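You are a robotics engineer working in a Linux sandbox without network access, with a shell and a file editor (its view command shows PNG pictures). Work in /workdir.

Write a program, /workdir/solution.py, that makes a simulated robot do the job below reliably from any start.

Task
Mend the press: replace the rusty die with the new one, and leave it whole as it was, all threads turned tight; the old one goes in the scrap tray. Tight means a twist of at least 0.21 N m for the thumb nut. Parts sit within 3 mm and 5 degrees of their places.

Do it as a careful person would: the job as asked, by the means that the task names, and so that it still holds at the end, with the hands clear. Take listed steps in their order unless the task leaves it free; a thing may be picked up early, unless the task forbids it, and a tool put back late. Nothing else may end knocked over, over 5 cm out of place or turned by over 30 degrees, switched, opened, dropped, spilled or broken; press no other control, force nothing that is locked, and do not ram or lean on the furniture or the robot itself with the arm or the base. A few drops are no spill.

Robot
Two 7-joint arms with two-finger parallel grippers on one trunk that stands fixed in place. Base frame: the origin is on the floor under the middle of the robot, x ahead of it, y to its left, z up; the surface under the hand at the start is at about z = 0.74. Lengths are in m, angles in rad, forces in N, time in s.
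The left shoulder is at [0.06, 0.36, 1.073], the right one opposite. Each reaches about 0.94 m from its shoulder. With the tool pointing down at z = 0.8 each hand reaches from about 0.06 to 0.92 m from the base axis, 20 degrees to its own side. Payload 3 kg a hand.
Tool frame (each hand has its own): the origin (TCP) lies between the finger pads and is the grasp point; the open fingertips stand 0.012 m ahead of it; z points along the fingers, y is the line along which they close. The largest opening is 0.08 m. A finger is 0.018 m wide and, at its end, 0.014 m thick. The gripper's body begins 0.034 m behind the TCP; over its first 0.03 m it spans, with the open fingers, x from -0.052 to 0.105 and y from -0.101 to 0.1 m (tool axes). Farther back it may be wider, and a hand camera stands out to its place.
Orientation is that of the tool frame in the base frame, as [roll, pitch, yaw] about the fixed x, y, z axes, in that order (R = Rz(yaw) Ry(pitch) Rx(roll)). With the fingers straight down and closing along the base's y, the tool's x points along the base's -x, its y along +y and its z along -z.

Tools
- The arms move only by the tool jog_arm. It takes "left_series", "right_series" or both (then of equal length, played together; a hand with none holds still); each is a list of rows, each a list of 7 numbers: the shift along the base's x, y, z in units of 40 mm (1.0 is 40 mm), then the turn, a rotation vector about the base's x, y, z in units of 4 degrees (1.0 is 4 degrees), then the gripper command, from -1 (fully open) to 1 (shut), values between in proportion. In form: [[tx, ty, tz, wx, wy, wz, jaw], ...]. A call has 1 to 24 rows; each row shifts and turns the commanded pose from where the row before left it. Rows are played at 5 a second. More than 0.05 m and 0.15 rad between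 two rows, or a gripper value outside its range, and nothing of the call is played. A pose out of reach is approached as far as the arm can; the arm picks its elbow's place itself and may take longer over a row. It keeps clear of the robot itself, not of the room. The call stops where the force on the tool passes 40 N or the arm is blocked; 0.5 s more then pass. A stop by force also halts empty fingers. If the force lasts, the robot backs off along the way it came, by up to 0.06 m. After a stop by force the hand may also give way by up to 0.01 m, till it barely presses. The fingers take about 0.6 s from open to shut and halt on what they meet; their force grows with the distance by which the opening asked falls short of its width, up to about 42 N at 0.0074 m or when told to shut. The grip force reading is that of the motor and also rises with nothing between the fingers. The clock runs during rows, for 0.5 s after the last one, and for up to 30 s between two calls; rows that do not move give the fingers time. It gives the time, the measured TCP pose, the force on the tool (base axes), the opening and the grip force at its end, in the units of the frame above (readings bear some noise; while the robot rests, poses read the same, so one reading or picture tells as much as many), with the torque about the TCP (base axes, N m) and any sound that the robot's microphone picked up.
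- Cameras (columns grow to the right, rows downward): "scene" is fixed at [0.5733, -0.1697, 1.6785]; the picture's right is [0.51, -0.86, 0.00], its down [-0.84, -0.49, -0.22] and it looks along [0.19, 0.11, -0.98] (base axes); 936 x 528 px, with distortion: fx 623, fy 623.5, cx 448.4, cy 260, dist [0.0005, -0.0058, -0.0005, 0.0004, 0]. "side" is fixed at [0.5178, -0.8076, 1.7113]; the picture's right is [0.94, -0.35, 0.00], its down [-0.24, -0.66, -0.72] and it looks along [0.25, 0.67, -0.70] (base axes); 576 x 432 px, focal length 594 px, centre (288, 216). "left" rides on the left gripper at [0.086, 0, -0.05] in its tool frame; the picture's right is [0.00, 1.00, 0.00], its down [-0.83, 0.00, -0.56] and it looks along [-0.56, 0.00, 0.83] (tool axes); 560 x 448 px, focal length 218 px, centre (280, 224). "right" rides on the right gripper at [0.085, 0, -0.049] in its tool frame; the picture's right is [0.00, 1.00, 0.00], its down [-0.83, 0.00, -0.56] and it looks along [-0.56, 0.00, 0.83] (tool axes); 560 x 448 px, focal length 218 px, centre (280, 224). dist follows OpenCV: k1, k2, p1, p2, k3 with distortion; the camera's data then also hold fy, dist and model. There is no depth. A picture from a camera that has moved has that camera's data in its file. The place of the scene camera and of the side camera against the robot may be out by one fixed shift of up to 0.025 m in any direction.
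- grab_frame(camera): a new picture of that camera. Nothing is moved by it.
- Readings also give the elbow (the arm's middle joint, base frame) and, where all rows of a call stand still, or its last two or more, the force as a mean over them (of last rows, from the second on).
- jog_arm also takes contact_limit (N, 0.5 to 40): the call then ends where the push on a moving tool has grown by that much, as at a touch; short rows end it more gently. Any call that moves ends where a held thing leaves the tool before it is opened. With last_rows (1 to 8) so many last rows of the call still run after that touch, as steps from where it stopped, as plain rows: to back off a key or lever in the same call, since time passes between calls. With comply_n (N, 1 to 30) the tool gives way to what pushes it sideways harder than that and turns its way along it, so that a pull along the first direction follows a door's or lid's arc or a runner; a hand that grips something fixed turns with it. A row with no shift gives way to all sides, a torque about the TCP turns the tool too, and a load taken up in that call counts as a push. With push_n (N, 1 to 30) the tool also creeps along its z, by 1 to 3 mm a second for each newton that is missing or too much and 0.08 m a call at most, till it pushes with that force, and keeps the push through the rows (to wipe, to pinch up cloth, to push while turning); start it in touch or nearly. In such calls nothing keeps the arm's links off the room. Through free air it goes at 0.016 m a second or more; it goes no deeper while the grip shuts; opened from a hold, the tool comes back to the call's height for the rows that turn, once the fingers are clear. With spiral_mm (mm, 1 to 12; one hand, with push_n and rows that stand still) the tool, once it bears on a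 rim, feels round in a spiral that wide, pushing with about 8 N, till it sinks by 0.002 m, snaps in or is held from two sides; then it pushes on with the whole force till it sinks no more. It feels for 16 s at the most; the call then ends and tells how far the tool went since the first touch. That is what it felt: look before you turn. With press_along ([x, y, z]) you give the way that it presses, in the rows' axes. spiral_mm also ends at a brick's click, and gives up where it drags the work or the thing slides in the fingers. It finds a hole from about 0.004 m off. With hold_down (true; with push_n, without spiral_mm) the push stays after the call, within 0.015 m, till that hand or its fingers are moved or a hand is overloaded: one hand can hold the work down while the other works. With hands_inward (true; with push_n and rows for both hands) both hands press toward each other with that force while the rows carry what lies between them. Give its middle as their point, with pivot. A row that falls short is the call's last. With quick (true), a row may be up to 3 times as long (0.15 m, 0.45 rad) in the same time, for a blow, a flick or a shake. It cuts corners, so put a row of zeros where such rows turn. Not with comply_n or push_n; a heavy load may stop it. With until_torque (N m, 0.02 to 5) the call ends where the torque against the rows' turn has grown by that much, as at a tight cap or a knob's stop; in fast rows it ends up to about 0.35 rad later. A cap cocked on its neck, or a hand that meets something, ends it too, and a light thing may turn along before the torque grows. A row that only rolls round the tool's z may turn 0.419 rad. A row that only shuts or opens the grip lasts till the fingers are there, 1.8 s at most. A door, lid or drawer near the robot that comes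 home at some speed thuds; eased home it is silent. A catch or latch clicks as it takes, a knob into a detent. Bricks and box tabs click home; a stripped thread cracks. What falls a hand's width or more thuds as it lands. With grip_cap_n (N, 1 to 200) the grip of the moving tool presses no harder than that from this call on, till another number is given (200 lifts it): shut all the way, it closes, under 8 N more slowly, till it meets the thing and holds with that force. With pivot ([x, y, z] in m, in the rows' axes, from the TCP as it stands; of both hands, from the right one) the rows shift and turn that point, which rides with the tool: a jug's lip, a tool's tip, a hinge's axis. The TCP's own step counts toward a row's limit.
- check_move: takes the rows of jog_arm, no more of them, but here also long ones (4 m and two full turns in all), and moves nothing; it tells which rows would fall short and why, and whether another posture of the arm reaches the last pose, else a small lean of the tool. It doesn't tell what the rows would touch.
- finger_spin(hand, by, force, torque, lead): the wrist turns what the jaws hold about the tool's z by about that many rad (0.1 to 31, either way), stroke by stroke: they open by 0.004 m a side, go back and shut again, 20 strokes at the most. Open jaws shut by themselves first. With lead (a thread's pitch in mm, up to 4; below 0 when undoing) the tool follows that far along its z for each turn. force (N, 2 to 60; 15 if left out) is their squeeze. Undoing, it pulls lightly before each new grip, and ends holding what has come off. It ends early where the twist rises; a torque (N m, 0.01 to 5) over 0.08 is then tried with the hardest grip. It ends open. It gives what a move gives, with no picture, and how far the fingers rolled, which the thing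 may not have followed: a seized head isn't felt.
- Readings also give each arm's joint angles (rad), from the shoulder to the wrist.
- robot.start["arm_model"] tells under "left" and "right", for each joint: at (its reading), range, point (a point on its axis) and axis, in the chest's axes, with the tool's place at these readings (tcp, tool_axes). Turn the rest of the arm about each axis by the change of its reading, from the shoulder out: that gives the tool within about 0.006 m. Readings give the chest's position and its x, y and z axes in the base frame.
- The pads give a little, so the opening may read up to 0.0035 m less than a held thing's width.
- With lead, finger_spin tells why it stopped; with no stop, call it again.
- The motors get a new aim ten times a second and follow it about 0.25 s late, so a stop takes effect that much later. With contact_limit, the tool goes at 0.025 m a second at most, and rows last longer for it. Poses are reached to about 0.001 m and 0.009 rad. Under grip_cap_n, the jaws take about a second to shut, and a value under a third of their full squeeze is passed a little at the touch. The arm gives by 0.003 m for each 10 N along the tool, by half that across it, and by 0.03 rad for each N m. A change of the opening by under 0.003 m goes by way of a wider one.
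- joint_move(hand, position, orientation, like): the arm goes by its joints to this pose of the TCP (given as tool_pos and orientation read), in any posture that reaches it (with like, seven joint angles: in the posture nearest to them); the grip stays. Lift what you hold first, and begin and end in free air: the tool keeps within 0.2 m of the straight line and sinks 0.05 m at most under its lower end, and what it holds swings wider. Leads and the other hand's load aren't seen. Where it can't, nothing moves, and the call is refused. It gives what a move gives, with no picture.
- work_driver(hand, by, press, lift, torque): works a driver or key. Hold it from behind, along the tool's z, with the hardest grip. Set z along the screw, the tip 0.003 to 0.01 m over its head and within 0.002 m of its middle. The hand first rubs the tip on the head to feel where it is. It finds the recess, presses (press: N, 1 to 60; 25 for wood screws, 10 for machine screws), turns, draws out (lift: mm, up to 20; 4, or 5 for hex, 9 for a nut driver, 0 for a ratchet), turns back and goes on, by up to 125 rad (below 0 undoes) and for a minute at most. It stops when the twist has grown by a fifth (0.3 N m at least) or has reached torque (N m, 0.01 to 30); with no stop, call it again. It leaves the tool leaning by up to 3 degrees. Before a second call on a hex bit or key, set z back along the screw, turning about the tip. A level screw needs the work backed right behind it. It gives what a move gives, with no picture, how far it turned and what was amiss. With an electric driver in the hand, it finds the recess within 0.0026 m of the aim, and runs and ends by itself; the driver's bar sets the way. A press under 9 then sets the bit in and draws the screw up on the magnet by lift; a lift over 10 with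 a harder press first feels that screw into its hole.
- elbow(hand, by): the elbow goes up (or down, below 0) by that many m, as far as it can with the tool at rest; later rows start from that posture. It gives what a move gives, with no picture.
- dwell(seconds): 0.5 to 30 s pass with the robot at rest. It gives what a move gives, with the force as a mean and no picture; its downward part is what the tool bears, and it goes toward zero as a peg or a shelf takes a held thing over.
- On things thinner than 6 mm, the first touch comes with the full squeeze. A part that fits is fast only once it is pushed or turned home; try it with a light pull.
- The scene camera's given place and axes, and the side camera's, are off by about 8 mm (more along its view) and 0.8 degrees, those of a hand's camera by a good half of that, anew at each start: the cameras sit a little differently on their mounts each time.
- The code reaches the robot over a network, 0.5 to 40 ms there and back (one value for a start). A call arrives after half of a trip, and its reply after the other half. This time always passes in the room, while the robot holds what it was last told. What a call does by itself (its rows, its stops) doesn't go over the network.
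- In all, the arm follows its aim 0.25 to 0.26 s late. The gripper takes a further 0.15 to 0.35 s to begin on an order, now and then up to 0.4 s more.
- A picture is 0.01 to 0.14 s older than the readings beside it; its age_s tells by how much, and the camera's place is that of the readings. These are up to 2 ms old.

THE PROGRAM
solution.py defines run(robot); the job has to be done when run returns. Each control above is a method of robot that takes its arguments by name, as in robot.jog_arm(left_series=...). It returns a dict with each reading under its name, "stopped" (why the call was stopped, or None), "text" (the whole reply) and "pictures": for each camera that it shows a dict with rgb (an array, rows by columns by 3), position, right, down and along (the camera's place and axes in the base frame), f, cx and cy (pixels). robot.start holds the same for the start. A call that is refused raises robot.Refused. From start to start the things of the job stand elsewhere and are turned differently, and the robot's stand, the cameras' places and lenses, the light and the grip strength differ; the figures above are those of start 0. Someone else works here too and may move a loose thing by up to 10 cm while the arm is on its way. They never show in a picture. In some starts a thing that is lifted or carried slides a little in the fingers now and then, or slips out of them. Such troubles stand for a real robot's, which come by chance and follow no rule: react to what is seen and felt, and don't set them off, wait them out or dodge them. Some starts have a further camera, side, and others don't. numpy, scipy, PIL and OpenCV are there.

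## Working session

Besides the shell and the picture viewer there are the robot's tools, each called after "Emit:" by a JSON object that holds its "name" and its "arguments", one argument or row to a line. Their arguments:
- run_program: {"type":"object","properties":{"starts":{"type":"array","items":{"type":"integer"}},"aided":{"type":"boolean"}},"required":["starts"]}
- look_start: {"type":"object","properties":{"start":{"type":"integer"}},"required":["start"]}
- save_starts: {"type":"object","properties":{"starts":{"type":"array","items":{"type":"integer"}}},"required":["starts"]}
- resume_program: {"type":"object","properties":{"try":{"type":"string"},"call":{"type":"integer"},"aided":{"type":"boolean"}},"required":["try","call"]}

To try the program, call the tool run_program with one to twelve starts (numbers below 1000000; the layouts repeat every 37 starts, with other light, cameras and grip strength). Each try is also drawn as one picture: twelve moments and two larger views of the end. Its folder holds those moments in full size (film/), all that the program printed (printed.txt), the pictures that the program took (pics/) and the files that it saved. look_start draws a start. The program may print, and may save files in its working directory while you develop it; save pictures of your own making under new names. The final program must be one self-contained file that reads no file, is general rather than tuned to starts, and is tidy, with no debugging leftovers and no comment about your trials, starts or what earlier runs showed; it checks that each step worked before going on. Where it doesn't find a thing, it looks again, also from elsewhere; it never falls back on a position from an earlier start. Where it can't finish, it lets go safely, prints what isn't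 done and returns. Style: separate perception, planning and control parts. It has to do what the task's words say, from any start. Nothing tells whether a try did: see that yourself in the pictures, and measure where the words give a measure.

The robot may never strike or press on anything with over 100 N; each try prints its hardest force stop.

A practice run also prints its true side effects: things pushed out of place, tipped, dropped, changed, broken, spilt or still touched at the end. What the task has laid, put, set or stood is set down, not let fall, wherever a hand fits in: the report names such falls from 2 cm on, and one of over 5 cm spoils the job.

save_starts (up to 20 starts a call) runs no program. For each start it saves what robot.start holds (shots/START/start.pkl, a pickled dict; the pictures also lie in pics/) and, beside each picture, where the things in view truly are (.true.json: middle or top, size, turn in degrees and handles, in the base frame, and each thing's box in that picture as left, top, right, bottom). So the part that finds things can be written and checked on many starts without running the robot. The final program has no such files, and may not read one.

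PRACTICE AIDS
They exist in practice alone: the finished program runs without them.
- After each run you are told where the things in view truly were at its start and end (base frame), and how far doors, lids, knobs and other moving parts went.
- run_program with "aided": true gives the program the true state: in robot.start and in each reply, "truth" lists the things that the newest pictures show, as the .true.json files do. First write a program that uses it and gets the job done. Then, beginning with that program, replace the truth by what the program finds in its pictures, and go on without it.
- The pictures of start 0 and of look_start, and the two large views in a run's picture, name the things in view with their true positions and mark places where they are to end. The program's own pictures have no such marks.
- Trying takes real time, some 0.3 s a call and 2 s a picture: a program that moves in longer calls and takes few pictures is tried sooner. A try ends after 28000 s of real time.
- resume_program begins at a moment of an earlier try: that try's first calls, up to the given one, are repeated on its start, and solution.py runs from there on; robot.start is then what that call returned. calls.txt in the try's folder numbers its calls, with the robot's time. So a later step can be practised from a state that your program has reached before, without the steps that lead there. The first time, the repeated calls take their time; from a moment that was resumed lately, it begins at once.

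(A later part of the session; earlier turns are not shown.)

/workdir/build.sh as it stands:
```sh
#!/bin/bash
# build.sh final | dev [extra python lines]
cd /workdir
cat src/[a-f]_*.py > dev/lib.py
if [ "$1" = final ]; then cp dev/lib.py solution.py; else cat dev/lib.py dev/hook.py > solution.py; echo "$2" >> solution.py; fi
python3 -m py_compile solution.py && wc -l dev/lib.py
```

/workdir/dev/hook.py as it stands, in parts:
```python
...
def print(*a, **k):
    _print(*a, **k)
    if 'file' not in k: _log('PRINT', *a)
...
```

Emit:
{"name": "run_program", "arguments": {
  "starts": [1000,1001,1002,1003,1004,1005,1006,1007,1008,1009,1010,1011]
}}

```text
start 1000: the program ran to its end; ended at 674 s after 384 calls; force stops 0; side effects: none; picture: runs/046_start1000/film.png
truly, at the start (base frame, m): new die middle [0.699, -0.163, 0.753], turned 63.0 degrees; punch bridge middle [0.768, -0.015, 0.807], turned -90.0 degrees; thumb nut middle [0.768, 0.043, 0.815], turned -90.0 degrees; thumb nut middle [0.768, -0.073, 0.815], turned -90.0 degrees; rusty die middle [0.768, -0.015, 0.765], turned -90.0 degrees; former scrap top [0.828, 0.255, 0.744], turned -90.0 degrees; scrap tray middle [0.828, 0.255, 0.756], turned -90.0 degrees; kitting block middle [0.818, -0.265, 0.749], turned -90.0 degrees
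truly, at the end (base frame, m): new die middle [0.768, -0.015, 0.765], turned 90.0 degrees; punch bridge middle [0.768, -0.015, 0.807], turned -90.0 degrees; thumb nut middle [0.768, 0.043, 0.815], turned -63.0 degrees; thumb nut middle [0.768, -0.073, 0.815], turned -49.0 degrees; rusty die middle [0.828, 0.254, 0.757], turned -90.0 degrees; former scrap top [0.828, 0.255, 0.744], turned -90.0 degrees
Done: the new die is in, both nuts are tight, and the rusty die is in the scrap tray.

start 1001: the program ran to its end; ended at 643 s after 343 calls; force stops 0; side effects: none; picture: runs/046_start1001/film.png
truly, at the start (base frame, m): new die middle [0.742, -0.233, 0.771], turned -89.0 degrees; punch bridge middle [0.768, 0.035, 0.807], turned -90.0 degrees; thumb nut middle [0.768, 0.093, 0.815], turned -90.0 degrees; thumb nut middle [0.768, -0.023, 0.815], turned -90.0 degrees; rusty die middle [0.768, 0.035, 0.765], turned -90.0 degrees; former scrap top [0.828, 0.305, 0.744], turned -90.0 degrees; scrap tray middle [0.828, 0.305, 0.756], turned -90.0 degrees; kitting block middle [0.767, -0.196, 0.749], turned -98.0 degrees
truly, at the end (base frame, m): new die middle [0.768, 0.035, 0.765], turned -90.0 degrees; punch bridge middle [0.768, 0.035, 0.807], turned -90.0 degrees; thumb nut middle [0.768, 0.093, 0.815], turned -82.0 degrees; thumb nut middle [0.768, -0.023, 0.815], turned -115.0 degrees; rusty die middle [0.829, 0.304, 0.757], turned -90.0 degrees; former scrap top [0.828, 0.305, 0.744], turned -90.0 degrees; scrap tray middle [0.828, 0.305, 0.756], turned -90.0 degrees
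Done: the new die is in, both nuts are tight, and the rusty die is in the scrap tray.

start 1002: the program ran to its end; ended at 699 s after 380 calls; force stops 0; side effects: none; picture: runs/046_start1002/film.png
truly, at the start (base frame, m): new die middle [0.726, -0.265, 0.753], turned -34.0 degrees; punch bridge middle [0.768, -0.115, 0.807], turned -90.0 degrees; thumb nut middle [0.768, -0.057, 0.815], turned -90.0 degrees; thumb nut middle [0.768, -0.173, 0.815], turned -90.0 degrees; rusty die middle [0.768, -0.115, 0.765], turned -90.0 degrees; former scrap top [0.828, 0.155, 0.744], turned -90.0 degrees; kitting block middle [0.818, -0.365, 0.749], turned -90.0 degrees; scrap tray middle [0.828, 0.155, 0.756], turned -90.0 degrees
truly, at the end (base frame, m): new die middle [0.768, -0.116, 0.765], turned -90.0 degrees; punch bridge middle [0.768, -0.115, 0.807], turned -90.0 degrees; thumb nut middle [0.768, -0.057, 0.815], turned -98.0 degrees; thumb nut middle [0.768, -0.173, 0.815], turned -91.0 degrees; rusty die middle [0.828, 0.155, 0.757], turned -130.0 degrees; former scrap top [0.828, 0.155, 0.744], turned -90.0 degrees; kitting block middle [0.818, -0.365, 0.749], turned -90.0 degrees
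Trouble: the rusty die slipped out of the fingers.
Done: the new die is in, both nuts are tight, and the rusty die is in the scrap tray.

start 1003: the program ran to its end; ended at 621 s after 340 calls; force stops 0; side effects: none; picture: runs/046_start1003/film.png
truly, at the start (base frame, m): new die middle [0.676, -0.063, 0.753], turned 25.0 degrees; punch bridge middle [0.768, 0.035, 0.807], turned -90.0 degrees; thumb nut middle [0.768, 0.093, 0.815], turned -90.0 degrees; thumb nut middle [0.768, -0.023, 0.815], turned -90.0 degrees; rusty die middle [0.768, 0.035, 0.765], turned -90.0 degrees; former scrap top [0.828, 0.305, 0.744], turned -90.0 degrees; kitting block middle [0.818, -0.215, 0.749], turned -90.0 degrees; scrap tray middle [0.828, 0.305, 0.756], turned -90.0 degrees
truly, at the end (base frame, m): new die middle [0.768, 0.035, 0.765], turned -90.0 degrees; punch bridge middle [0.768, 0.035, 0.807], turned -90.0 degrees; thumb nut middle [0.768, 0.093, 0.815], turned -44.0 degrees; thumb nut middle [0.768, -0.023, 0.815], turned -44.0 degrees; rusty die middle [0.829, 0.303, 0.757], turned -90.0 degrees; former scrap top [0.828, 0.305, 0.744], turned -90.0 degrees; scrap tray middle [0.828, 0.305, 0.756], turned -90.0 degrees
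Done: the new die is in, both nuts are tight, and the rusty die is in the scrap tray.

start 1004: the program ran to its end; ended at 858 s after 457 calls; force stops 0; side effects: none; picture: runs/046_start1004/film.png
truly, at the start (base frame, m): new die middle [0.862, 0.002, 0.753], turned 91.0 degrees; punch bridge middle [0.768, -0.065, 0.807], turned -90.0 degrees; thumb nut middle [0.768, -0.007, 0.815], turned -90.0 degrees; thumb nut middle [0.768, -0.123, 0.815], turned -90.0 degrees; rusty die middle [0.768, -0.065, 0.765], turned -90.0 degrees; former scrap top [0.828, 0.205, 0.744], turned -90.0 degrees; scrap tray middle [0.828, 0.205, 0.756], turned -90.0 degrees; kitting block middle [0.818, -0.315, 0.749], turned -90.0 degrees
truly, at the end (base frame, m): new die middle [0.768, -0.065, 0.765], turned 90.0 degrees; punch bridge middle [0.768, -0.065, 0.807], turned -90.0 degrees; thumb nut middle [0.768, -0.007, 0.815], turned -51.0 degrees; thumb nut middle [0.768, -0.123, 0.815], turned -41.0 degrees; rusty die middle [0.826, 0.205, 0.757], turned -90.0 degrees; former scrap top [0.828, 0.205, 0.744], turned -90.0 degrees; kitting block middle [0.818, -0.315, 0.749], turned -90.0 degrees
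Trouble: the new die lay where no hand could take it.
Trouble: the new die slipped out of the fingers.
Trouble: the new die lay where no hand could take it.
Trouble: the new die lay where no hand could take it.
Trouble: the new die lay where no hand could take it.
Trouble: the new die slipped out of the fingers.
Done: the new die is in, both nuts are tight, and the rusty die is in the scrap tray.

start 1005: the program ran to its end; ended at 721 s after 390 calls; force stops 0; side effects: none; picture: runs/046_start1005/film.png
truly, at the start (base frame, m): new die middle [0.876, -0.146, 0.753], turned 53.0 degrees; punch bridge middle [0.768, -0.115, 0.807], turned -90.0 degrees; thumb nut middle [0.768, -0.057, 0.815], turned -90.0 degrees; thumb nut middle [0.768, -0.173, 0.815], turned -90.0 degrees; rusty die middle [0.768, -0.115, 0.765], turned -90.0 degrees; former scrap top [0.828, 0.155, 0.744], turned -90.0 degrees; kitting block middle [0.818, -0.365, 0.749], turned -90.0 degrees
truly, at the end (base frame, m): new die middle [0.768, -0.115, 0.765], turned 90.0 degrees; punch bridge middle [0.768, -0.115, 0.807], turned -90.0 degrees; thumb nut middle [0.768, -0.057, 0.815], turned -17.0 degrees; thumb nut middle [0.768, -0.173, 0.815], turned -95.0 degrees; rusty die middle [0.824, 0.156, 0.757], turned -89.0 degrees; former scrap top [0.828, 0.155, 0.744], turned -90.0 degrees; kitting block middle [0.818, -0.365, 0.749], turned -90.0 degrees
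Trouble: the rusty die is not where it was.
Done: the new die is in, both nuts are tight, and the rusty die is in the scrap tray.

start 1006: the program ran to its end; ended at 653 s after 349 calls; force stops 0; side effects: none; picture: runs/046_start1006/film.png
truly, at the start (base frame, m): new die middle [0.693, -0.142, 0.753], turned 30.0 degrees; punch bridge middle [0.768, 0.035, 0.807], turned -90.0 degrees; thumb nut middle [0.768, 0.093, 0.815], turned -90.0 degrees; thumb nut middle [0.768, -0.023, 0.815], turned -90.0 degrees; rusty die middle [0.768, 0.035, 0.765], turned -90.0 degrees; former scrap top [0.828, 0.305, 0.744], turned -90.0 degrees; kitting block middle [0.818, -0.215, 0.749], turned -90.0 degrees
truly, at the end (base frame, m): new die middle [0.768, 0.034, 0.765], turned -90.0 degrees; punch bridge middle [0.768, 0.035, 0.807], turned -90.0 degrees; thumb nut middle [0.768, 0.093, 0.815], turned -111.0 degrees; thumb nut middle [0.768, -0.023, 0.815], turned -124.0 degrees; rusty die middle [0.829, 0.304, 0.757], turned -90.0 degrees; former scrap top [0.828, 0.305, 0.744], turned -90.0 degrees; scrap tray middle [0.828, 0.305, 0.756], turned -90.0 degrees
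Done: the new die is in, both nuts are tight, and the rusty die is in the scrap tray.

start 1007: the program ran to its end; ended at 706 s after 386 calls; force stops 0; side effects: none; picture: runs/046_start1007/film.png
truly, at the start (base frame, m): new die middle [0.8, -0.148, 0.753], turned 13.0 degrees; punch bridge middle [0.768, -0.015, 0.807], turned -90.0 degrees; thumb nut middle [0.768, 0.043, 0.815], turned -90.0 degrees; thumb nut middle [0.768, -0.073, 0.815], turned -90.0 degrees; rusty die middle [0.768, -0.015, 0.765], turned -90.0 degrees; former scrap top [0.828, 0.255, 0.744], turned -90.0 degrees; scrap tray middle [0.828, 0.255, 0.756], turned -90.0 degrees
truly, at the end (base frame, m): new die middle [0.768, -0.016, 0.765], turned 90.0 degrees; punch bridge middle [0.768, -0.015, 0.807], turned -90.0 degrees; thumb nut middle [0.768, 0.043, 0.815], turned -120.0 degrees; thumb nut middle [0.768, -0.073, 0.815], turned -155.0 degrees; rusty die middle [0.827, 0.258, 0.757], turned -50.0 degrees; former scrap top [0.828, 0.255, 0.744], turned -90.0 degrees
Done: the new die is in, both nuts are tight, and the rusty die is in the scrap tray.

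start 1008: the program ran to its end; ended at 652 s after 357 calls; force stops 0; side effects: none; picture: runs/046_start1008/film.png
truly, at the start (base frame, m): new die middle [0.671, -0.03, 0.753], turned -122.0 degrees; punch bridge middle [0.768, 0.035, 0.807], turned -90.0 degrees; thumb nut middle [0.768, 0.093, 0.815], turned -90.0 degrees; thumb nut middle [0.768, -0.023, 0.815], turned -90.0 degrees; rusty die middle [0.768, 0.035, 0.765], turned -90.0 degrees; former scrap top [0.828, 0.305, 0.744], turned -90.0 degrees
truly, at the end (base frame, m): new die middle [0.768, 0.035, 0.765], turned 90.0 degrees; punch bridge middle [0.768, 0.035, 0.807], turned -90.0 degrees; thumb nut middle [0.768, 0.093, 0.815], turned -52.0 degrees; thumb nut middle [0.768, -0.023, 0.815], turned -95.0 degrees; rusty die middle [0.825, 0.305, 0.757], turned -90.0 degrees; former scrap top [0.828, 0.305, 0.744], turned -90.0 degrees; scrap tray middle [0.828, 0.305, 0.756], turned -90.0 degrees
Done: the new die is in, both nuts are tight, and the rusty die is in the scrap tray.

start 1009: the program ran to its end; ended at 637 s after 351 calls; force stops 0; side effects: none; picture: runs/046_start1009/film.png
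truly, at the start (base frame, m): new die middle [0.718, -0.231, 0.753], turned -98.0 degrees; punch bridge middle [0.768, -0.065, 0.807], turned -90.0 degrees; thumb nut middle [0.768, -0.007, 0.815], turned -90.0 degrees; thumb nut middle [0.768, -0.123, 0.815], turned -90.0 degrees; rusty die middle [0.768, -0.065, 0.765], turned -90.0 degrees; former scrap top [0.828, 0.205, 0.744], turned -90.0 degrees; scrap tray middle [0.828, 0.205, 0.756], turned -90.0 degrees
truly, at the end (base frame, m): new die middle [0.768, -0.065, 0.765], turned -90.0 degrees; punch bridge middle [0.768, -0.065, 0.807], turned -90.0 degrees; thumb nut middle [0.768, -0.007, 0.815], turned -109.0 degrees; thumb nut middle [0.768, -0.123, 0.815], turned -162.0 degrees; rusty die middle [0.827, 0.207, 0.757], turned -50.0 degrees; former scrap top [0.828, 0.205, 0.744], turned -90.0 degrees; kitting block middle [0.818, -0.315, 0.749], turned -90.0 degrees
Done: the new die is in, both nuts are tight, and the rusty die is in the scrap tray.

start 1010: the program ran to its end; ended at 658 s after 370 calls; force stops 0; side effects: none; picture: runs/046_start1010/film.png
truly, at the start (base frame, m): new die middle [0.746, -0.08, 0.753], turned -129.0 degrees; punch bridge middle [0.768, 0.085, 0.807], turned -90.0 degrees; thumb nut middle [0.768, 0.143, 0.815], turned -90.0 degrees; thumb nut middle [0.768, 0.027, 0.815], turned -90.0 degrees; rusty die middle [0.768, 0.085, 0.765], turned -90.0 degrees; former scrap top [0.828, 0.355, 0.744], turned -90.0 degrees; kitting block middle [0.818, -0.165, 0.749], turned -90.0 degrees
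truly, at the end (base frame, m): new die middle [0.768, 0.085, 0.765], turned 90.0 degrees; punch bridge middle [0.769, 0.085, 0.807], turned -90.0 degrees; thumb nut middle [0.768, 0.143, 0.815], turned -92.0 degrees; thumb nut middle [0.768, 0.027, 0.815], turned -1.0 degrees; rusty die middle [0.827, 0.353, 0.757], turned -90.0 degrees; former scrap top [0.828, 0.355, 0.744], turned -90.0 degrees; scrap tray middle [0.828, 0.355, 0.756], turned -90.0 degrees
Done: the new die is in, both nuts are tight, and the rusty die is in the scrap tray.

start 1011: the program ran to its end; ended at 677 s after 376 calls; force stops 0; side effects: none; picture: runs/046_start1011/film.png
truly, at the start (base frame, m): new die middle [0.699, -0.224, 0.753], turned 46.0 degrees; punch bridge middle [0.768, -0.015, 0.807], turned -90.0 degrees; thumb nut middle [0.768, 0.043, 0.815], turned -90.0 degrees; thumb nut middle [0.768, -0.073, 0.815], turned -90.0 degrees; rusty die middle [0.768, -0.015, 0.765], turned -90.0 degrees; former scrap top [0.828, 0.255, 0.744], turned -90.0 degrees; kitting block middle [0.818, -0.265, 0.749], turned -90.0 degrees; scrap tray middle [0.828, 0.255, 0.756], turned -90.0 degrees
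truly, at the end (base frame, m): new die middle [0.768, -0.015, 0.765], turned 90.0 degrees; punch bridge middle [0.768, -0.015, 0.807], turned -90.0 degrees; thumb nut middle [0.768, 0.043, 0.815], turned -9.0 degrees; thumb nut middle [0.768, -0.073, 0.815], turned -134.0 degrees; rusty die middle [0.829, 0.255, 0.757], turned -90.0 degrees; former scrap top [0.828, 0.255, 0.744], turned -90.0 degrees
Trouble: the left thumb nut slipped out of the fingers.
Trouble: the left thumb nut slipped out of the fingers.
Done: the new die is in, both nuts are tight, and the rusty die is in the scrap tray.
```

View /workdir/runs/046_start1004/film.png

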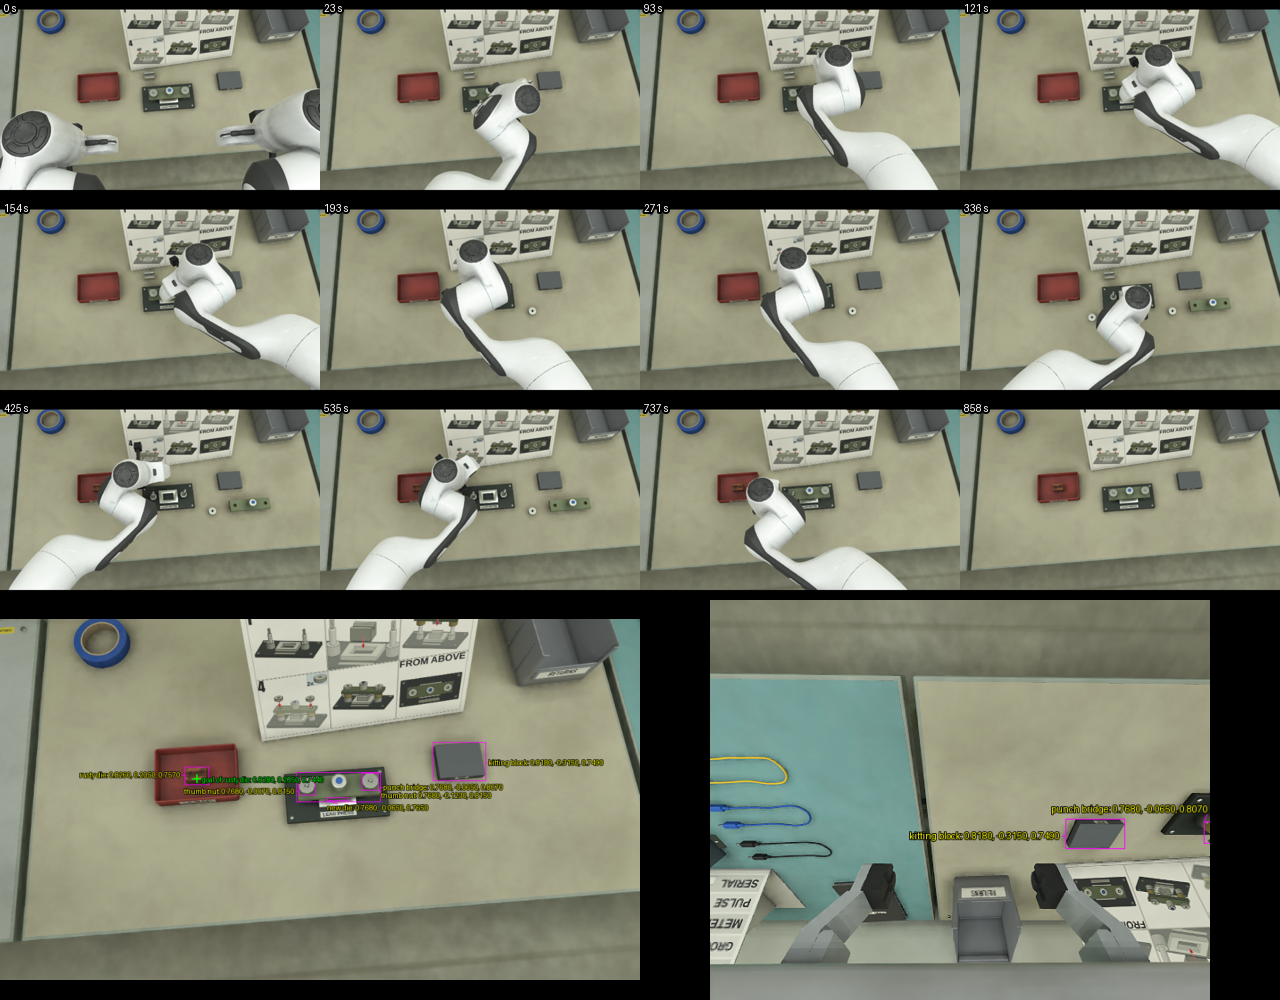

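```bash
cd /workdir && cp solution.py dev/final_v2.py && ls runs/046_start1004 && cat runs/046_start1004/printed.txt && head -5 runs/046_start1004/calls.txt && cat dev/sum.sh
```

```text
calls.txt
film
film.png
pics
printed.txt
solution.py
Trouble: the new die lay where no hand could take it.
Trouble: the new die slipped out of the fingers.
Trouble: the new die lay where no hand could take it.
Trouble: the new die lay where no hand could take it.
Trouble: the new die lay where no hand could take it.
Trouble: the new die slipped out of the fingers.
Done: the new die is in, both nuts are tight, and the rusty die is in the scrap tray.
1 3.0 s jog_arm
2 4.9 s jog_arm
3 5.0 s grab_frame
4 8.6 s jog_arm
5 12.1 s jog_arm
#!/bin/bash
# one line per try: outcome and troubles
for r in /workdir/runs/$1_start*; do echo "${r##*/} $(grep -c . $r/calls.txt) $(grep 'PRINT\|STRESS\|Error\|stops so far.*passed its' $r/log.txt | sed 's/PRINT //; s/Trouble: //; s/ out of the fingers//; s/the //g; s/ [0-9]*s\]/]/; s/Done: .*/DONE/; s/Not done.*//; s/  NOTE.*/FORCE/' | tr '\n' ' ' | cut -c1-${2:-700})"; done
```

```bash
cd /workdir && for s in 5 42 79 116 153 190; do ls -d runs/*_start$s 2>/dev/null; done; for s in 5 42 79 116 153 190; do for r in runs/*_start$s; do [ -f $r/log.txt ] && echo "$r $(grep 'PRINT' $r/log.txt | sed 's/PRINT //; s/Trouble: //; s/ out of the fingers//; s/the //g; s/Done: .*/DONE/' | tr '\n' ' ' | cut -c1-400)"; done; done; ls runs/046_start1004/pics | head -100; sed -n 170,290p runs/046_start1004/calls.txt | tr '\n' ';'
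```

```text
runs/020_start5
runs/026_start42
runs/028_start42
runs/029_start79
runs/031_start79
runs/036_start153
runs/040_start153
runs/045_start190
runs/020_start5 [79 159s] right thumb nut slipped. [160 297s] bridge slipped. [218 402s] new die is not where it was. [266 476s] Stopped, because right thumb nut lies where no hand can take it. Not done: screw right thumb nut on tight; screw left thumb nut on tight. 
runs/026_start42 [78 175s] right thumb nut slipped. [145 297s] left thumb nut slipped. [222 436s] new die slipped. [350 631s] right thumb nut does not come to stand upright. [443 768s] right thumb nut does not come to stand upright. [529 903s] right thumb nut does not come to stand upright. [614 1036s] right thumb nut does not come to stand upright. [699 1168s] right thumb nut does not come to stand upright. [788 
runs/028_start42 [102 669s] DONE 
runs/029_start79 [135 278s] left thumb nut slipped. [229 492s] rusty die slipped. [296 623s] new die slipped. [332 721s] new die slipped. [418 843s] new die does not come to stand upright. [489 923s] new die does not come to stand upright. [498 936s] new die slipped. [581 1044s] new die does not come to stand upright. [651 1124s] new die does not come to stand upright. [722 1206s] new die does not come to stand up
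runs/031_start79 [23 573s] new die is not where it was. [44 620s] new die slipped. [87 695s] DONE 
runs/036_start153 [132 280s] left thumb nut slipped. [278 694s] Stopped: new die is not to be seen. Not done: fit new die; put bridge back; screw right thumb nut on tight; screw left thumb nut on tight. 
runs/040_start153 [74 175s] right thumb nut slipped. [178 345s] rusty die slipped. [188 374s] rusty die is not where it was. [231 471s] new die slipped. [281 560s] bridge slipped. [327 637s] right thumb nut slipped. [509 931s] DONE 
runs/045_start190 [138 278s] left thumb nut slipped. [170 332s] bridge slipped. [213 413s] rusty die slipped. [234 456s] rusty die slipped. [276 527s] new die slipped. [314 594s] new die slipped. [501 882s] DONE 
000_left.json
000_left.png
000_right.json
000_right.png
000_scene.json
000_scene.png
000_side.json
000_side.png
003_left.json
003_left.png
007_right.json
007_right.png
010_scene.json
010_scene.png
011_side.json
011_side.png
014_left.json
014_left.png
016_left.json
016_left.png
019_left.json
019_left.png
021_left.json
021_left.png
027_right.json
027_right.png
029_right.json
029_right.png
032_right.json
032_right.png
034_right.json
034_right.png
099_right.json
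099_right.png
159_right.json
159_right.png
172_right.json
172_right.png
184_right.json
184_right.png
192_left.json
192_left.png
200_left.json
200_left.png
201_left.json
201_left.png
206_left.json
206_left.png
208_left.json
208_left.png
211_left.json
211_left.png
221_left.json
221_left.png
224_left.json
224_left.png
227_left.json
227_left.png
240_left.json
240_left.png
242_left.json
242_left.png
252_left.json
252_left.png
254_left.json
254_left.png
264_left.json
264_left.png
267_left.json
267_left.png
277_left.json
277_left.png
279_left.json
279_left.png
281_left.json
281_left.png
291_left.json
291_left.png
293_left.json
293_left.png
295_left.json
295_left.png
304_left.json
304_left.png
311_right.json
311_right.png
321_right.json
321_right.png
329_right.json
329_right.png
331_right.json
331_right.png
337_right.json
337_right.png
344_right.json
344_right.png
346_right.json
346_right.png
353_right.json
353_right.png
170 342.4 s grab_frame;171 343.6 s jog_arm;172 345.1 s jog_arm;173 346.3 s jog_arm;174 347.6 s jog_arm;175 347.7 s grab_frame;176 349.8 s jog_arm;177 349.8 s grab_frame;178 354.4 s jog_arm;179 354.5 s grab_frame;180 362.7 s jog_arm;181 363.5 s jog_arm;182 364.2 s jog_arm;183 365.1 s jog_arm;184 367.2 s jog_arm;185 370.7 s jog_arm;186 372.3 s jog_arm;187 373.5 s jog_arm;188 373.5 s grab_frame;189 379.0 s jog_arm;190 379.9 s jog_arm;191 379.9 s grab_frame;192 390.8 s jog_arm;193 392.5 s jog_arm;194 392.5 s grab_frame;195 393.6 s jog_arm;196 395.8 s jog_arm;197 396.6 s jog_arm;198 397.3 s jog_arm;199 398.7 s jog_arm;200 400.0 s jog_arm;201 402.1 s jog_arm;202 403.6 s dwell;203 405.0 s jog_arm;204 406.6 s jog_arm;205 408.4 s jog_arm;206 408.5 s grab_frame;207 413.9 s jog_arm;208 414.0 s grab_frame;209 425.2 s jog_arm;210 426.7 s jog_arm;211 427.5 s jog_arm;212 428.3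 s jog_arm;213 430.3 s jog_arm;214 433.8 s jog_arm;215 435.4 s jog_arm;216 437.2 s jog_arm;217 437.2 s grab_frame;218 442.7 s jog_arm;219 442.7 s grab_frame;220 452.9 s jog_arm;221 453.7 s jog_arm;222 454.4 s jog_arm;223 455.4 s jog_arm;224 457.3 s jog_arm;225 460.9 s jog_arm;226 462.4 s jog_arm;227 466.5 s jog_arm;228 466.5 s grab_frame;229 472.0 s jog_arm;230 473.6 s jog_arm;231 473.6 s grab_frame;232 481.1 s jog_arm;233 481.8 s jog_arm;234 482.6 s jog_arm;235 483.3 s jog_arm;236 485.5 s jog_arm;237 489.0 s jog_arm;238 490.6 s jog_arm;239 491.8 s jog_arm;240 491.9 s grab_frame;241 495.1 s jog_arm;242 495.1 s grab_frame;243 502.5 s jog_arm;244 502.5 s grab_frame;245 504.2 s jog_arm;246 506.1 s jog_arm;247 507.5 s jog_arm;248 509.8 s jog_arm;249 511.3 s dwell;250 512.7 s jog_arm;251 514.2 s jog_arm;252 515.3 s jog_arm;253 515.3 s grab_frame;254 517.7 s jog_arm;255 517.8 s grab_frame;256 528.7 s jog_arm;257 528.8 s grab_frame;258 529.8 s jog_arm;259 530.6 s jog_arm;260 531.3 s jog_arm;261 533.5 s jog_arm;262 534.8 s jog_arm;263 536.1 s jog_arm;264 539.4 s jog_arm;265 539.4 s grab_frame;266 540.5 s jog_arm;267 542.1 s jog_arm;268 543.0 s jog_arm;269 544.4 s jog_arm;270 549.8 s jog_arm;271 554.5 s jog_arm;272 554.6 s grab_frame;273 555.6 s jog_arm;274 557.6 s jog_arm;275 558.3 s jog_arm;276 559.1 s jog_arm;277 559.8 s jog_arm;278 561.2 s jog_arm;279 562.5 s jog_arm;280 565.3 s jog_arm;281 565.3 s grab_frame;282 568.8 s jog_arm;283 569.6 s jog_arm;284 570.3 s jog_arm;285 571.1 s jog_arm;286 573.1 s jog_arm;287 574.1 s jog_arm;288 575.6 s jog_arm;289 575.7 s grab_frame;290 578.5 s jog_arm;
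```

```bash
cd /workdir && cat dev/hook.py; cat dev/lg.sh
```

```text
# ---------------------------------------------------------------- development logging (not shipped)
import time as _time, pickle as _pickle, traceback as _tb, os as _os
np.set_printoptions(precision=4, suppress=True, linewidth=170)
_S = dict(n=0, truth={}, body=None, dump=0, all=[])
_LOG = open('log.txt', 'w', buffering=1)
def _log(*a):
    b = _S['body']; print('[%d %.0fs]' % (_S['n'], b.readings['t'] if b else 0), *a, file=_LOG)
_print = print
def print(*a, **k):
    _print(*a, **k)
    if 'file' not in k: _log('PRINT', *a)
def _note(r):
    t = r.get('truth')
    if t is not None and r.get('pictures'):
        _S['all'] = t['things'] if isinstance(t, dict) else t
class _Proxy:
    def __init__(s, r): s._r = r; s.start = r.start; s.Refused = r.Refused; _note(r.start)
    def __getattr__(s, name):
        def call(**k):
            r = getattr(s._r, name)(**k); _S['n'] += 1; _note(r)
            ex = [l for l in r['text'].split('\n') if l and not l.startswith(('left_', 'right_', 'chest', 't:', 'right joints', 'left joints'))]
            if name != 'grab_frame':
                side = 'left' if 'left_series' in k else k.get('hand', 'right')
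                opts = {a: b for a, b in k.items() if 'series' not in a}
                _print('[%d %.1f]' % (_S['n'], r['t']), name, side[0], len(k.get(side + '_series', [])), opts or '', r[side + '_tool_pos'], r[side + '_ft_force'], r[side + '_ft_torque'], r[side + '_opening'], r[side + '_finger_force'], 'q', ' '.join('%.1f' % q for q in r[side + '_joint angles']), ' | '.join(ex)[:330], file=_CALLS)
                if (r['stopped'] and 'contact_limit' not in k and 'until_torque' not in k) or any(w in r['text'] for w in ('out of reach', 'thud', 'crack', 'left the')): _log('  NOTE', name, opts, ' | '.join(ex)[:260])
            return r
        return call
_CALLS = open('moves.txt', 'w', buffering=1)
def _err(thing, pose):
    name = {'bridge': 'punch bridge'}.get(thing.name, 'thumb nut' if 'nut' in thing.name else thing.name)
    c = [x for x in _S['all'] if x['name'] == name]
    if pose is None: return 'none'
    mid = pose.outward((thing.shape.low + thing.shape.high) / 2)
    s = '%s yaw %.1f tilt %.1f' % (mid, pose.yaw, pose.tilt)
    if not c: return s
    x = min(c, key=lambda x: np.linalg.norm(mid - x['centre']))
    return s + ' ERR %s yaw %.1f (true tilt %s)' % (((mid - x['centre']) * 1000).round(1), wrapped(pose.yaw - x['yaw'] - 90, 180) if 'nut' not in name else 0, x['tilt'])
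def _wrap(owner, name, show, dump=False):
    space = globals() if owner is None else None
    f = space[name] if space else getattr(owner, name)
    def g(*a, **k):
        t = _time.time(); r = f(*a, **k)
        _log(name, show(r, *a, **k), '(%.1fs)' % (_time.time() - t) if _time.time() - t > 0.5 and owner is None else '')
        return r
    if space: space[name] = g
    else: setattr(owner, name, g)
_vi = View.__init__
def _view_init(s, picture, mount, hand=None):
    _vi(s, picture, mount, hand); s.n = _S['n']
    rec = dict(n=s.n, mount=(mount.own.p, mount.own.R, mount.carrier), hand=None if hand is None else (hand.pose.p, hand.pose.R, hand.shape.solids[3].low[1] * 2), truth=_S['all'])
    _pickle.dump(rec, open('v%04d.pkl' % s.n, 'wb'))
View.__init__ = _view_init
def _dump(kind, part, views, others, **extra):
    _S['dump'] += 1
    _pickle.dump(dict(kind=kind, part=part.name, views=[(v.n, v.eye.p, v.eye.R) for v in views], others=[(t.name, t.pose.p, t.pose.R) for t in others], truth=_S['all'], **extra), open('q%04d_%s.pkl' % (_S['n'], kind), 'wb'))
    return ''
_wrap(None, 'recognise', lambda r, part, views, others, surface, places, seats=(), count=1: _dump('rec', part, views, others, level=surface.level, places=places.astype('f4'), seats=[(s.p, s.R) for s in seats], count=count) + '%s %s ' % (part.name, [v.n for v in views]) + ' ; '.join('%.2f/%.2f %s' % (m.score, m.rival, _err(part, m.pose)) for m in r))
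_wrap(None, 'find_held', lambda r, part, view, held: _dump('held', part, [view], [], held=(held.p, held.R)) + '%s %.2f d %s ang %.1f %s' % (part.name, r.score, ((r.pose.p - held.p) * 1000).round(1), part.gap(r.pose, held)[1], _err(part, view.hand.pose @ r.pose)))
_wrap(None, 'calibrate', lambda r, sightings, press: 'n %d press %s yaw %.2f misfit %.2f ' % (len(sightings), r[0].p, r[0].yaw, r[2]) + ' '.join('%s %s %s %s' % (c, (m.own.p * 1000).round(1), Rotation.from_matrix(m.own.R).as_rotvec(True).round(1), (m.carrier * 1000).round(1)) for c, m in r[1].items()))
_wrap(None, 'find_level', lambda r, shape, views, places, *a, **k: '%s %s n %d %.2f %s %.1f' % ({WHOLE_PRESS: 'press', TRAY: 'tray', BLOCK: 'block'}[shape], [v.n for v in views], len(places), r.score, r.pose.p, r.pose.yaw))
_wrap(None, 'best_any_grasp', lambda r, part, reaches, obstacles, tried: None if r is None else '%s %s w %.3f att %s room %.4f spare %.3f' % (part.name, r.reach.side, r.grip.width, r.reach.attitude(part.pose @ r.tool).round(), r.room(part.pose, obstacles), r.reach.spare(part.pose @ r.tool)))
_wrap(None, 'dragging', lambda r, part, *a: None if r is None else '%s %s %s att %s by %s' % (part.name, r[0].side, r[1].p, r[0].attitude(r[1]).round(), r[2].p - r[1].p))
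_wrap(None, 'best_placing', lambda r, part, held, tools, reach, *a: None if r is None else '%s %s att %s tilt %.0f yaw %.0f' % (part.name, r.p, Reach('left').attitude(r).round(), (r @ held).tilt, (r @ held).yaw))
_cf = Lookout.confirm
def _confirm(s, arm, part):
    global rated
    _ag, before = rated, part.pose
    def ag(shape, pose, views):
        m = _ag(shape, pose, views); d, a = part.gap(pose, before)
        _dump('confirm', part, views, s.bench.things(part), pose=(before.p, before.R), level=s.bench.level)
        _log('confirm', part.name, '%.2f gap %.1f mm %.1f deg' % (m.score, d * 1000, a), _err(part, pose)); return m
    rated = ag
    try: return _cf(s, arm, part)
    finally: rated = _ag
Lookout.confirm = _confirm
_ach = Job.achieve
def _achieve(s, stage):
    _log('=====', getattr(stage, 'func', stage).__name__, [a.name for a in getattr(stage, 'args', [])], 'real %.0f' % (_time.time() - _S['t0']))
    _pickle.dump(_state(s), open('state%04d.pkl' % _S['n'], 'wb'))
    return _ach(s, stage)
Job.achieve = _achieve
def _state(job):
    b = job.bench
    return dict(mounts={c: (m.own.p, m.own.R, m.carrier) for c, m in job.crew.body.mounts.items()}, level=b.level, surface=None if b.surface is None else b.surface.__dict__,
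                things={t.name: (t.pose.p, t.pose.R, getattr(t, 'sure', None)) for t in b.things()}, asked={k: a.asked for k, a in job.crew.arms.items()})
def _restore(job, st):
    b = job.bench; b.level = st['level']; job.crew.body.mounts.update({c: Mount(Pose(*m[:2]), *m[2:]) for c, m in st['mounts'].items()})
    b.surface = Surface.__new__(Surface); b.surface.__dict__.update(st['surface']); b.surface.level = b.level; b.surface.__dict__.setdefault('plain', b.surface.open); b.surface.__dict__.setdefault('inland', ndimage.distance_transform_edt(np.cumsum(b.surface.open, 0) > 0) * 0.005 + 0.015)
    for t in [b.press, b.tray, b.block, *b.nuts, b.bridge, b.rusty_die, b.new_die]:
        if t.name in st['things']: p, R, t.sure = st['things'][t.name]; t.pose = Pose(p, R)
    for k, a in job.crew.arms.items(): a.asked = st['asked'][k]
def run(robot):
    _S['t0'] = _time.time()
    job = Job(_Proxy(robot)); _S['body'] = job.crew.body
    if RESUME: _restore(job, _pickle.load(open(RESUME, 'rb')))
    if STAGES:
        job.undone = [job.undone[i] for i in STAGES]
    try: (EXPERIMENT or Job.run)(job)
    except Exception: _log(_tb.format_exc()); _print(_tb.format_exc()[-700:])
    _log('END real %.0f' % (_time.time() - _S['t0']))
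RESUME = STAGES = EXPERIMENT = None
STRESS = 0; ONLY = None
_play, _take = Arm.play, Arm.take
_D = dict(rng=None, left=None, done=[])
def _stress_take(s, part, grip, pose):
    _take(s, part, grip, pose)
    if _D['rng'] is None: _D['rng'] = np.random.default_rng(int(abs(s.tool.p[0]) * 1e7))
    _D['left'] = int(_D['rng'].integers(3, 14)) if _D['rng'].random() < STRESS and (ONLY in part.name if ONLY else part.name not in _D['done']) and len(_D['done']) < (4 if ONLY else 3) else None
def _stress_play(s, rows, **options):
    if s.part and _D['left'] is not None and not options:
        k = _D['left']
        if k < len(rows) - 3:
            _D['left'] = None; _D['done'].append(s.part.name); _log('STRESS drop', s.part.name)
            rows = rows[:k + 3]; wide = 1 - (s.width + 0.02) / 0.04
            rows = [r[:6] + [wide] if i >= k else r for i, r in enumerate(rows)] + [[0.0] * 6 + [wide], s.row(), s.row(), s.row(), s.row(), s.row()]
        else: _D['left'] = max(0, k - len(rows))
    return _play(s, rows, **options)
Arm.play, Arm.take = _stress_play, _stress_take
#!/bin/bash
# lg.sh RUN [from] [to] : compact log
grep -v 'find_level' /workdir/runs/$1/log.txt | awk -F'[][ ]' -v a=${2:-0} -v b=${3:-99999} '$2>=a && $2<=b' | sed -e 's/ yaw 0.0 (true tilt 0)//; s/(true tilt/(tt/; s/the commanded pose.*//; s/ thumb nut/ nut/g; s/  */ /g; s/\[ /[/g' | cut -c1-${W:-190}
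```

```bash
cd /workdir && python3 - <<'E'
import json,glob,re
rows=[]
for f in sorted(glob.glob('shots/*/pics/*scene.true.json'), key=lambda f:int(f.split('/')[1])):
    d=json.load(open(f)); th=d['things'] if isinstance(d,dict) else d
    n=[t for t in th if t['name']=='new die']; b=[t for t in th if t['name']=='punch bridge']
    s=int(f.split('/')[1])
    if n and b: rows.append((s%37,s,n[0]['centre'],round(n[0]['centre'][1]-b[0]['centre'][1],3),n[0]['yaw']))
for r in sorted(rows): print(r)
E
./build.sh dev
```

```text
(0, 0, [0.838, -0.216, 0.758], -0.101, -125.0)
(1, 1, [0.699, -0.163, 0.753], -0.148, 63.0)
(2, 2, [0.742, -0.233, 0.771], -0.268, -89.0)
(3, 3, [0.726, -0.265, 0.753], -0.15, -34.0)
(4, 4, [0.676, -0.063, 0.753], -0.098, 25.0)
(5, 5, [0.862, 0.002, 0.753], 0.067, 91.0)
(6, 6, [0.876, -0.146, 0.753], -0.031, 53.0)
(7, 7, [0.693, -0.142, 0.753], -0.177, 30.0)
(8, 8, [0.8, -0.148, 0.753], -0.133, 13.0)
(9, 9, [0.671, -0.03, 0.753], -0.065, -121.0)
(10, 10, [0.718, -0.231, 0.753], -0.166, -98.0)
(11, 11, [0.746, -0.08, 0.753], -0.165, -129.0)
(12, 12, [0.699, -0.224, 0.753], -0.209, 46.0)
(13, 13, [0.859, -0.068, 0.753], -0.103, -164.0)
(14, 14, [0.829, -0.144, 0.753], -0.129, -166.0)
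(15, 15, [0.883, -0.303, 0.753], -0.288, -46.0)
(15, 200, [0.883, -0.303, 0.753], -0.288, -46.0)
(16, 16, [0.773, -0.344, 0.753], -0.329, -4.0)
(16, 201, [0.773, -0.344, 0.753], -0.329, -4.0)
(17, 17, [0.685, 0.025, 0.753], 0.04, 45.0)
(17, 202, [0.685, 0.025, 0.753], 0.04, 45.0)
(18, 18, [0.727, -0.187, 0.753], -0.172, -5.0)
(18, 203, [0.727, -0.187, 0.753], -0.172, -5.0)
(19, 19, [0.699, -0.208, 0.753], -0.193, -165.0)
(19, 204, [0.699, -0.208, 0.753], -0.193, -165.0)
(20, 20, [0.725, -0.204, 0.753], -0.189, -14.0)
(20, 205, [0.725, -0.204, 0.753], -0.189, -14.0)
(21, 21, [0.691, -0.169, 0.753], -0.054, 145.0)
(21, 206, [0.691, -0.169, 0.753], -0.054, 145.0)
(22, 22, [0.9, -0.315, 0.753], -0.3, -160.0)
(22, 207, [0.9, -0.315, 0.753], -0.3, -160.0)
(23, 23, [0.753, -0.173, 0.753], -0.158, -145.0)
(23, 208, [0.753, -0.173, 0.753], -0.158, -144.0)
(24, 24, [0.841, -0.222, 0.753], -0.007, -4.0)
(24, 209, [0.841, -0.222, 0.753], -0.007, -4.0)
(25, 25, [0.851, 0.02, 0.753], 0.035, -91.0)
(25, 210, [0.851, 0.02, 0.753], 0.035, -92.0)
(26, 26, [0.675, 0.032, 0.753], 0.047, -33.0)
(26, 211, [0.675, 0.032, 0.753], 0.047, -33.0)
(27, 27, [0.676, -0.101, 0.753], -0.086, -151.0)
(27, 212, [0.676, -0.101, 0.753], -0.086, -151.0)
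(28, 28, [0.878, -0.184, 0.753], -0.169, 57.0)
(28, 213, [0.878, -0.184, 0.753], -0.169, 57.0)
(29, 29, [0.885, -0.254, 0.753], -0.239, 46.0)
(29, 214, [0.885, -0.254, 0.753], -0.239, 46.0)
(30, 30, [0.687, -0.126, 0.753], -0.111, -118.0)
(30, 215, [0.687, -0.126, 0.753], -0.111, -117.0)
(31, 31, [0.837, -0.037, 0.76], 0.078, -35.0)
(31, 216, [0.837, -0.037, 0.76], 0.078, -35.0)
(32, 32, [0.703, -0.173, 0.753], -0.158, -151.0)
(32, 217, [0.703, -0.173, 0.753], -0.158, -151.0)
(33, 33, [0.861, -0.182, 0.753], -0.117, 24.0)
(33, 218, [0.861, -0.182, 0.753], -0.117, 24.0)
(34, 34, [0.822, -0.147, 0.753], -0.132, 159.0)
(34, 219, [0.822, -0.147, 0.753], -0.132, 159.0)
(35, 35, [0.825, -0.153, 0.771], -0.188, 55.0)
(36, 36, [0.809, -0.07, 0.753], -0.155, 4.0)
2129 dev/lib.py
```

Emit:
{"name": "run_program", "arguments": {
  "starts": [1004,1005],
  "aided": true
}}

```text
start 1004: the program ran to its end; ended at 710 s after 385 calls; force stops 0; side effects: none; picture: runs/047_start1004/film.png
truly, at the start (base frame, m): new die middle [0.862, 0.002, 0.753], turned 91.0 degrees; punch bridge middle [0.768, -0.065, 0.807], turned -90.0 degrees; thumb nut middle [0.768, -0.007, 0.815], turned -90.0 degrees; thumb nut middle [0.768, -0.123, 0.815], turned -90.0 degrees; rusty die middle [0.768, -0.065, 0.765], turned -90.0 degrees; former scrap top [0.828, 0.205, 0.744], turned -90.0 degrees; scrap tray middle [0.828, 0.205, 0.756], turned -90.0 degrees; kitting block middle [0.818, -0.315, 0.749], turned -90.0 degrees
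truly, at the end (base frame, m): new die middle [0.768, -0.065, 0.765], turned -90.0 degrees; punch bridge middle [0.768, -0.065, 0.807], turned -90.0 degrees; thumb nut middle [0.768, -0.007, 0.815], turned -57.0 degrees; thumb nut middle [0.768, -0.123, 0.815], turned -101.0 degrees; rusty die middle [0.827, 0.205, 0.757], turned -130.0 degrees; former scrap top [0.828, 0.205, 0.744], turned -90.0 degrees; kitting block middle [0.818, -0.315, 0.749], turned -90.0 degrees
Trouble: the new die lay where no hand could take it.
Done: the new die is in, both nuts are tight, and the rusty die is in the scrap tray.

start 1005: the program ran to its end; ended at 667 s after 368 calls; force stops 0; side effects: none; picture: runs/047_start1005/film.png
truly, at the start (base frame, m): new die middle [0.876, -0.146, 0.753], turned 53.0 degrees; punch bridge middle [0.768, -0.115, 0.807], turned -90.0 degrees; thumb nut middle [0.768, -0.057, 0.815], turned -90.0 degrees; thumb nut middle [0.768, -0.173, 0.815], turned -90.0 degrees; rusty die middle [0.768, -0.115, 0.765], turned -90.0 degrees; former scrap top [0.828, 0.155, 0.744], turned -90.0 degrees; kitting block middle [0.818, -0.365, 0.749], turned -90.0 degrees
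truly, at the end (base frame, m): new die middle [0.768, -0.115, 0.765], turned 90.0 degrees; punch bridge middle [0.768, -0.115, 0.807], turned -90.0 degrees; thumb nut middle [0.768, -0.057, 0.815], turned -122.0 degrees; thumb nut middle [0.768, -0.173, 0.815], turned -86.0 degrees; rusty die middle [0.824, 0.157, 0.757], turned -90.0 degrees; former scrap top [0.828, 0.155, 0.744], turned -90.0 degrees; kitting block middle [0.818, -0.365, 0.749], turned -90.0 degrees
Done: the new die is in, both nuts are tight, and the rusty die is in the scrap tray.
```

```bash
cd /workdir && python3 - <<'E'
from PIL import Image, ImageDraw
import glob
fs=[f for f in sorted(glob.glob('runs/046_start1004/pics/*.png')) if 183<=int(f.split('/')[-1][:3])<=312]
W,H=320,256
im=Image.new('RGB',(W*5,H*((len(fs)+4)//5)))
for i,f in enumerate(fs):
    a=Image.open(f).convert('RGB'); w,h=a.size
    a=a.crop((w//2-160,h//2-100,w//2+160,h//2+156)); ImageDraw.Draw(a).text((3,3),f.split('/')[-1],fill=(255,255,0))
    im.paste(a,(W*(i%5),H*(i//5)))
im.save('dev/m1004.png'); print(im.size)
E
dev/lg.sh 047_start1004 165 260
```

```text
(1600, 1280)
[169 336s] best_placing rusty die [0.8302 0.2086 0.7707] att [0. -0. -130.] tilt 0 yaw -40 
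[172 340s] find_held rusty die 0.50 d [0. -1. -0.1] ang 0.0 [0.8266 0.2045 0.7883] yaw -39.8 tilt 0.0 ERR [-0.4 -0.5 0.3] yaw 0.2 (tt 0) 
[177 346s] confirm rusty die 0.55 gap 0.3 mm 0.2 deg [0.827 0.205 0.7574] yaw -40.0 tilt 0.0 ERR [0. -0. 0.4] yaw -0.0 (tt 0)
[177 346s] ===== put_back ['new die'] real 225
[181 353s] recognise new die [179, 181] 0.52/0.37 [0.862 0.002 0.7534] yaw 1.0 tilt 0.0 ERR [-0. -0. 0.4] (4.6s)
[181 353s] best_any_grasp None (0.8s)
[181 353s] dragging new die left [0.8576 -0.0017 0.7818] att [-12. -27. -204.] by [0.0035 0.0197 0. ] (1.7s)
[187 373s] PRINT Trouble: the new die lay where no hand could take it.
[193 382s] recognise new die [190, 193] 0.51/0.34 [0.8654 0.0192 0.7534] yaw 1.5 tilt 0.0 ERR [-0.6 0.2 0.4] yaw 0.5 (tt 0) (5.1s)
[193 382s] best_any_grasp new die left w 0.040 att [1. -35. -193.] room 0.0011 spare 0.001 (0.8s)
[196 396s] confirm new die 0.48 gap 0.3 mm 0.1 deg [0.8651 0.0192 0.7534] yaw 1.7 tilt 0.0 ERR [-0.9 0.2 0.4] yaw 0.7 (tt 0)
[202 403s] best_placing new die [0.6765 0.0193 0.7676] att [16. -31. -154.] tilt 0 yaw 26 
[204 408s] find_held new die 0.54 d [0.7 -0.4 -0. ] ang 0.0 [0.6782 0.0196 0.785 ] yaw 26.5 tilt 0.3 ERR [-1.8 -0.4 -2. ] yaw 0.5 (tt 1) 
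[211 422s] confirm new die 0.60 gap 0.4 mm 0.6 deg [0.6793 0.0209 0.7534] yaw 25.7 tilt 0.0 ERR [-0.7 -0.1 0.4] yaw -0.3 (tt 0)
[219 435s] find_held new die 0.62 d [0. -1. -0.8] ang 0.0 [0.7675 -0.0669 0.836 ] yaw -179.7 tilt 0.4 ERR [0.5 -0.9 0. ] yaw 0.3 (tt 0) 
[227 446s] confirm new die 0.65 gap 0.7 mm 0.1 deg [0.7682 -0.0658 0.7654] yaw 0.2 tilt 0.0 ERR [0.2 -0.8 0.4] yaw 0.2 (tt 0)
[227 446s] ===== put_back ['bridge'] real 296
[229 449s] confirm bridge 0.69 gap 0.8 mm 0.0 deg [0.7087 -0.3701 0.7729] yaw -0.1 tilt 0.0 ERR [0.7 -1.1 -0.1] yaw -0.1 (tt 0)
[236 460s] find_held bridge 0.57 d [-0. -1.2 -0.8] ang 0.0 [0.7694 -0.0655 0.8692] yaw 0.4 tilt 0.2 ERR [0.4 -0.5 0.2] yaw 0.4 (tt 0) 
[242 468s] confirm bridge 0.72 gap 0.2 mm 0.3 deg [0.768 -0.0653 0.8069] yaw 0.4 tilt 0.0 ERR [0. -0.3 -0.1] yaw 0.4 (tt 0)
[242 468s] ===== fasten ['right nut'] real 320
[244 471s] confirm right nut 0.58 gap 0.8 mm 0.0 deg [0.6996 -0.2298 0.7469] yaw -86.7 tilt 0.0 ERR [-0.4 -0.8 -0.1]
[254 482s] find_held right nut 0.58 d [-1. 0.1 -0.5] ang 0.0 [0.7695 -0.1239 0.8411] yaw -119.3 tilt 0.3 ERR [0.5 0.1 0.1] 
```

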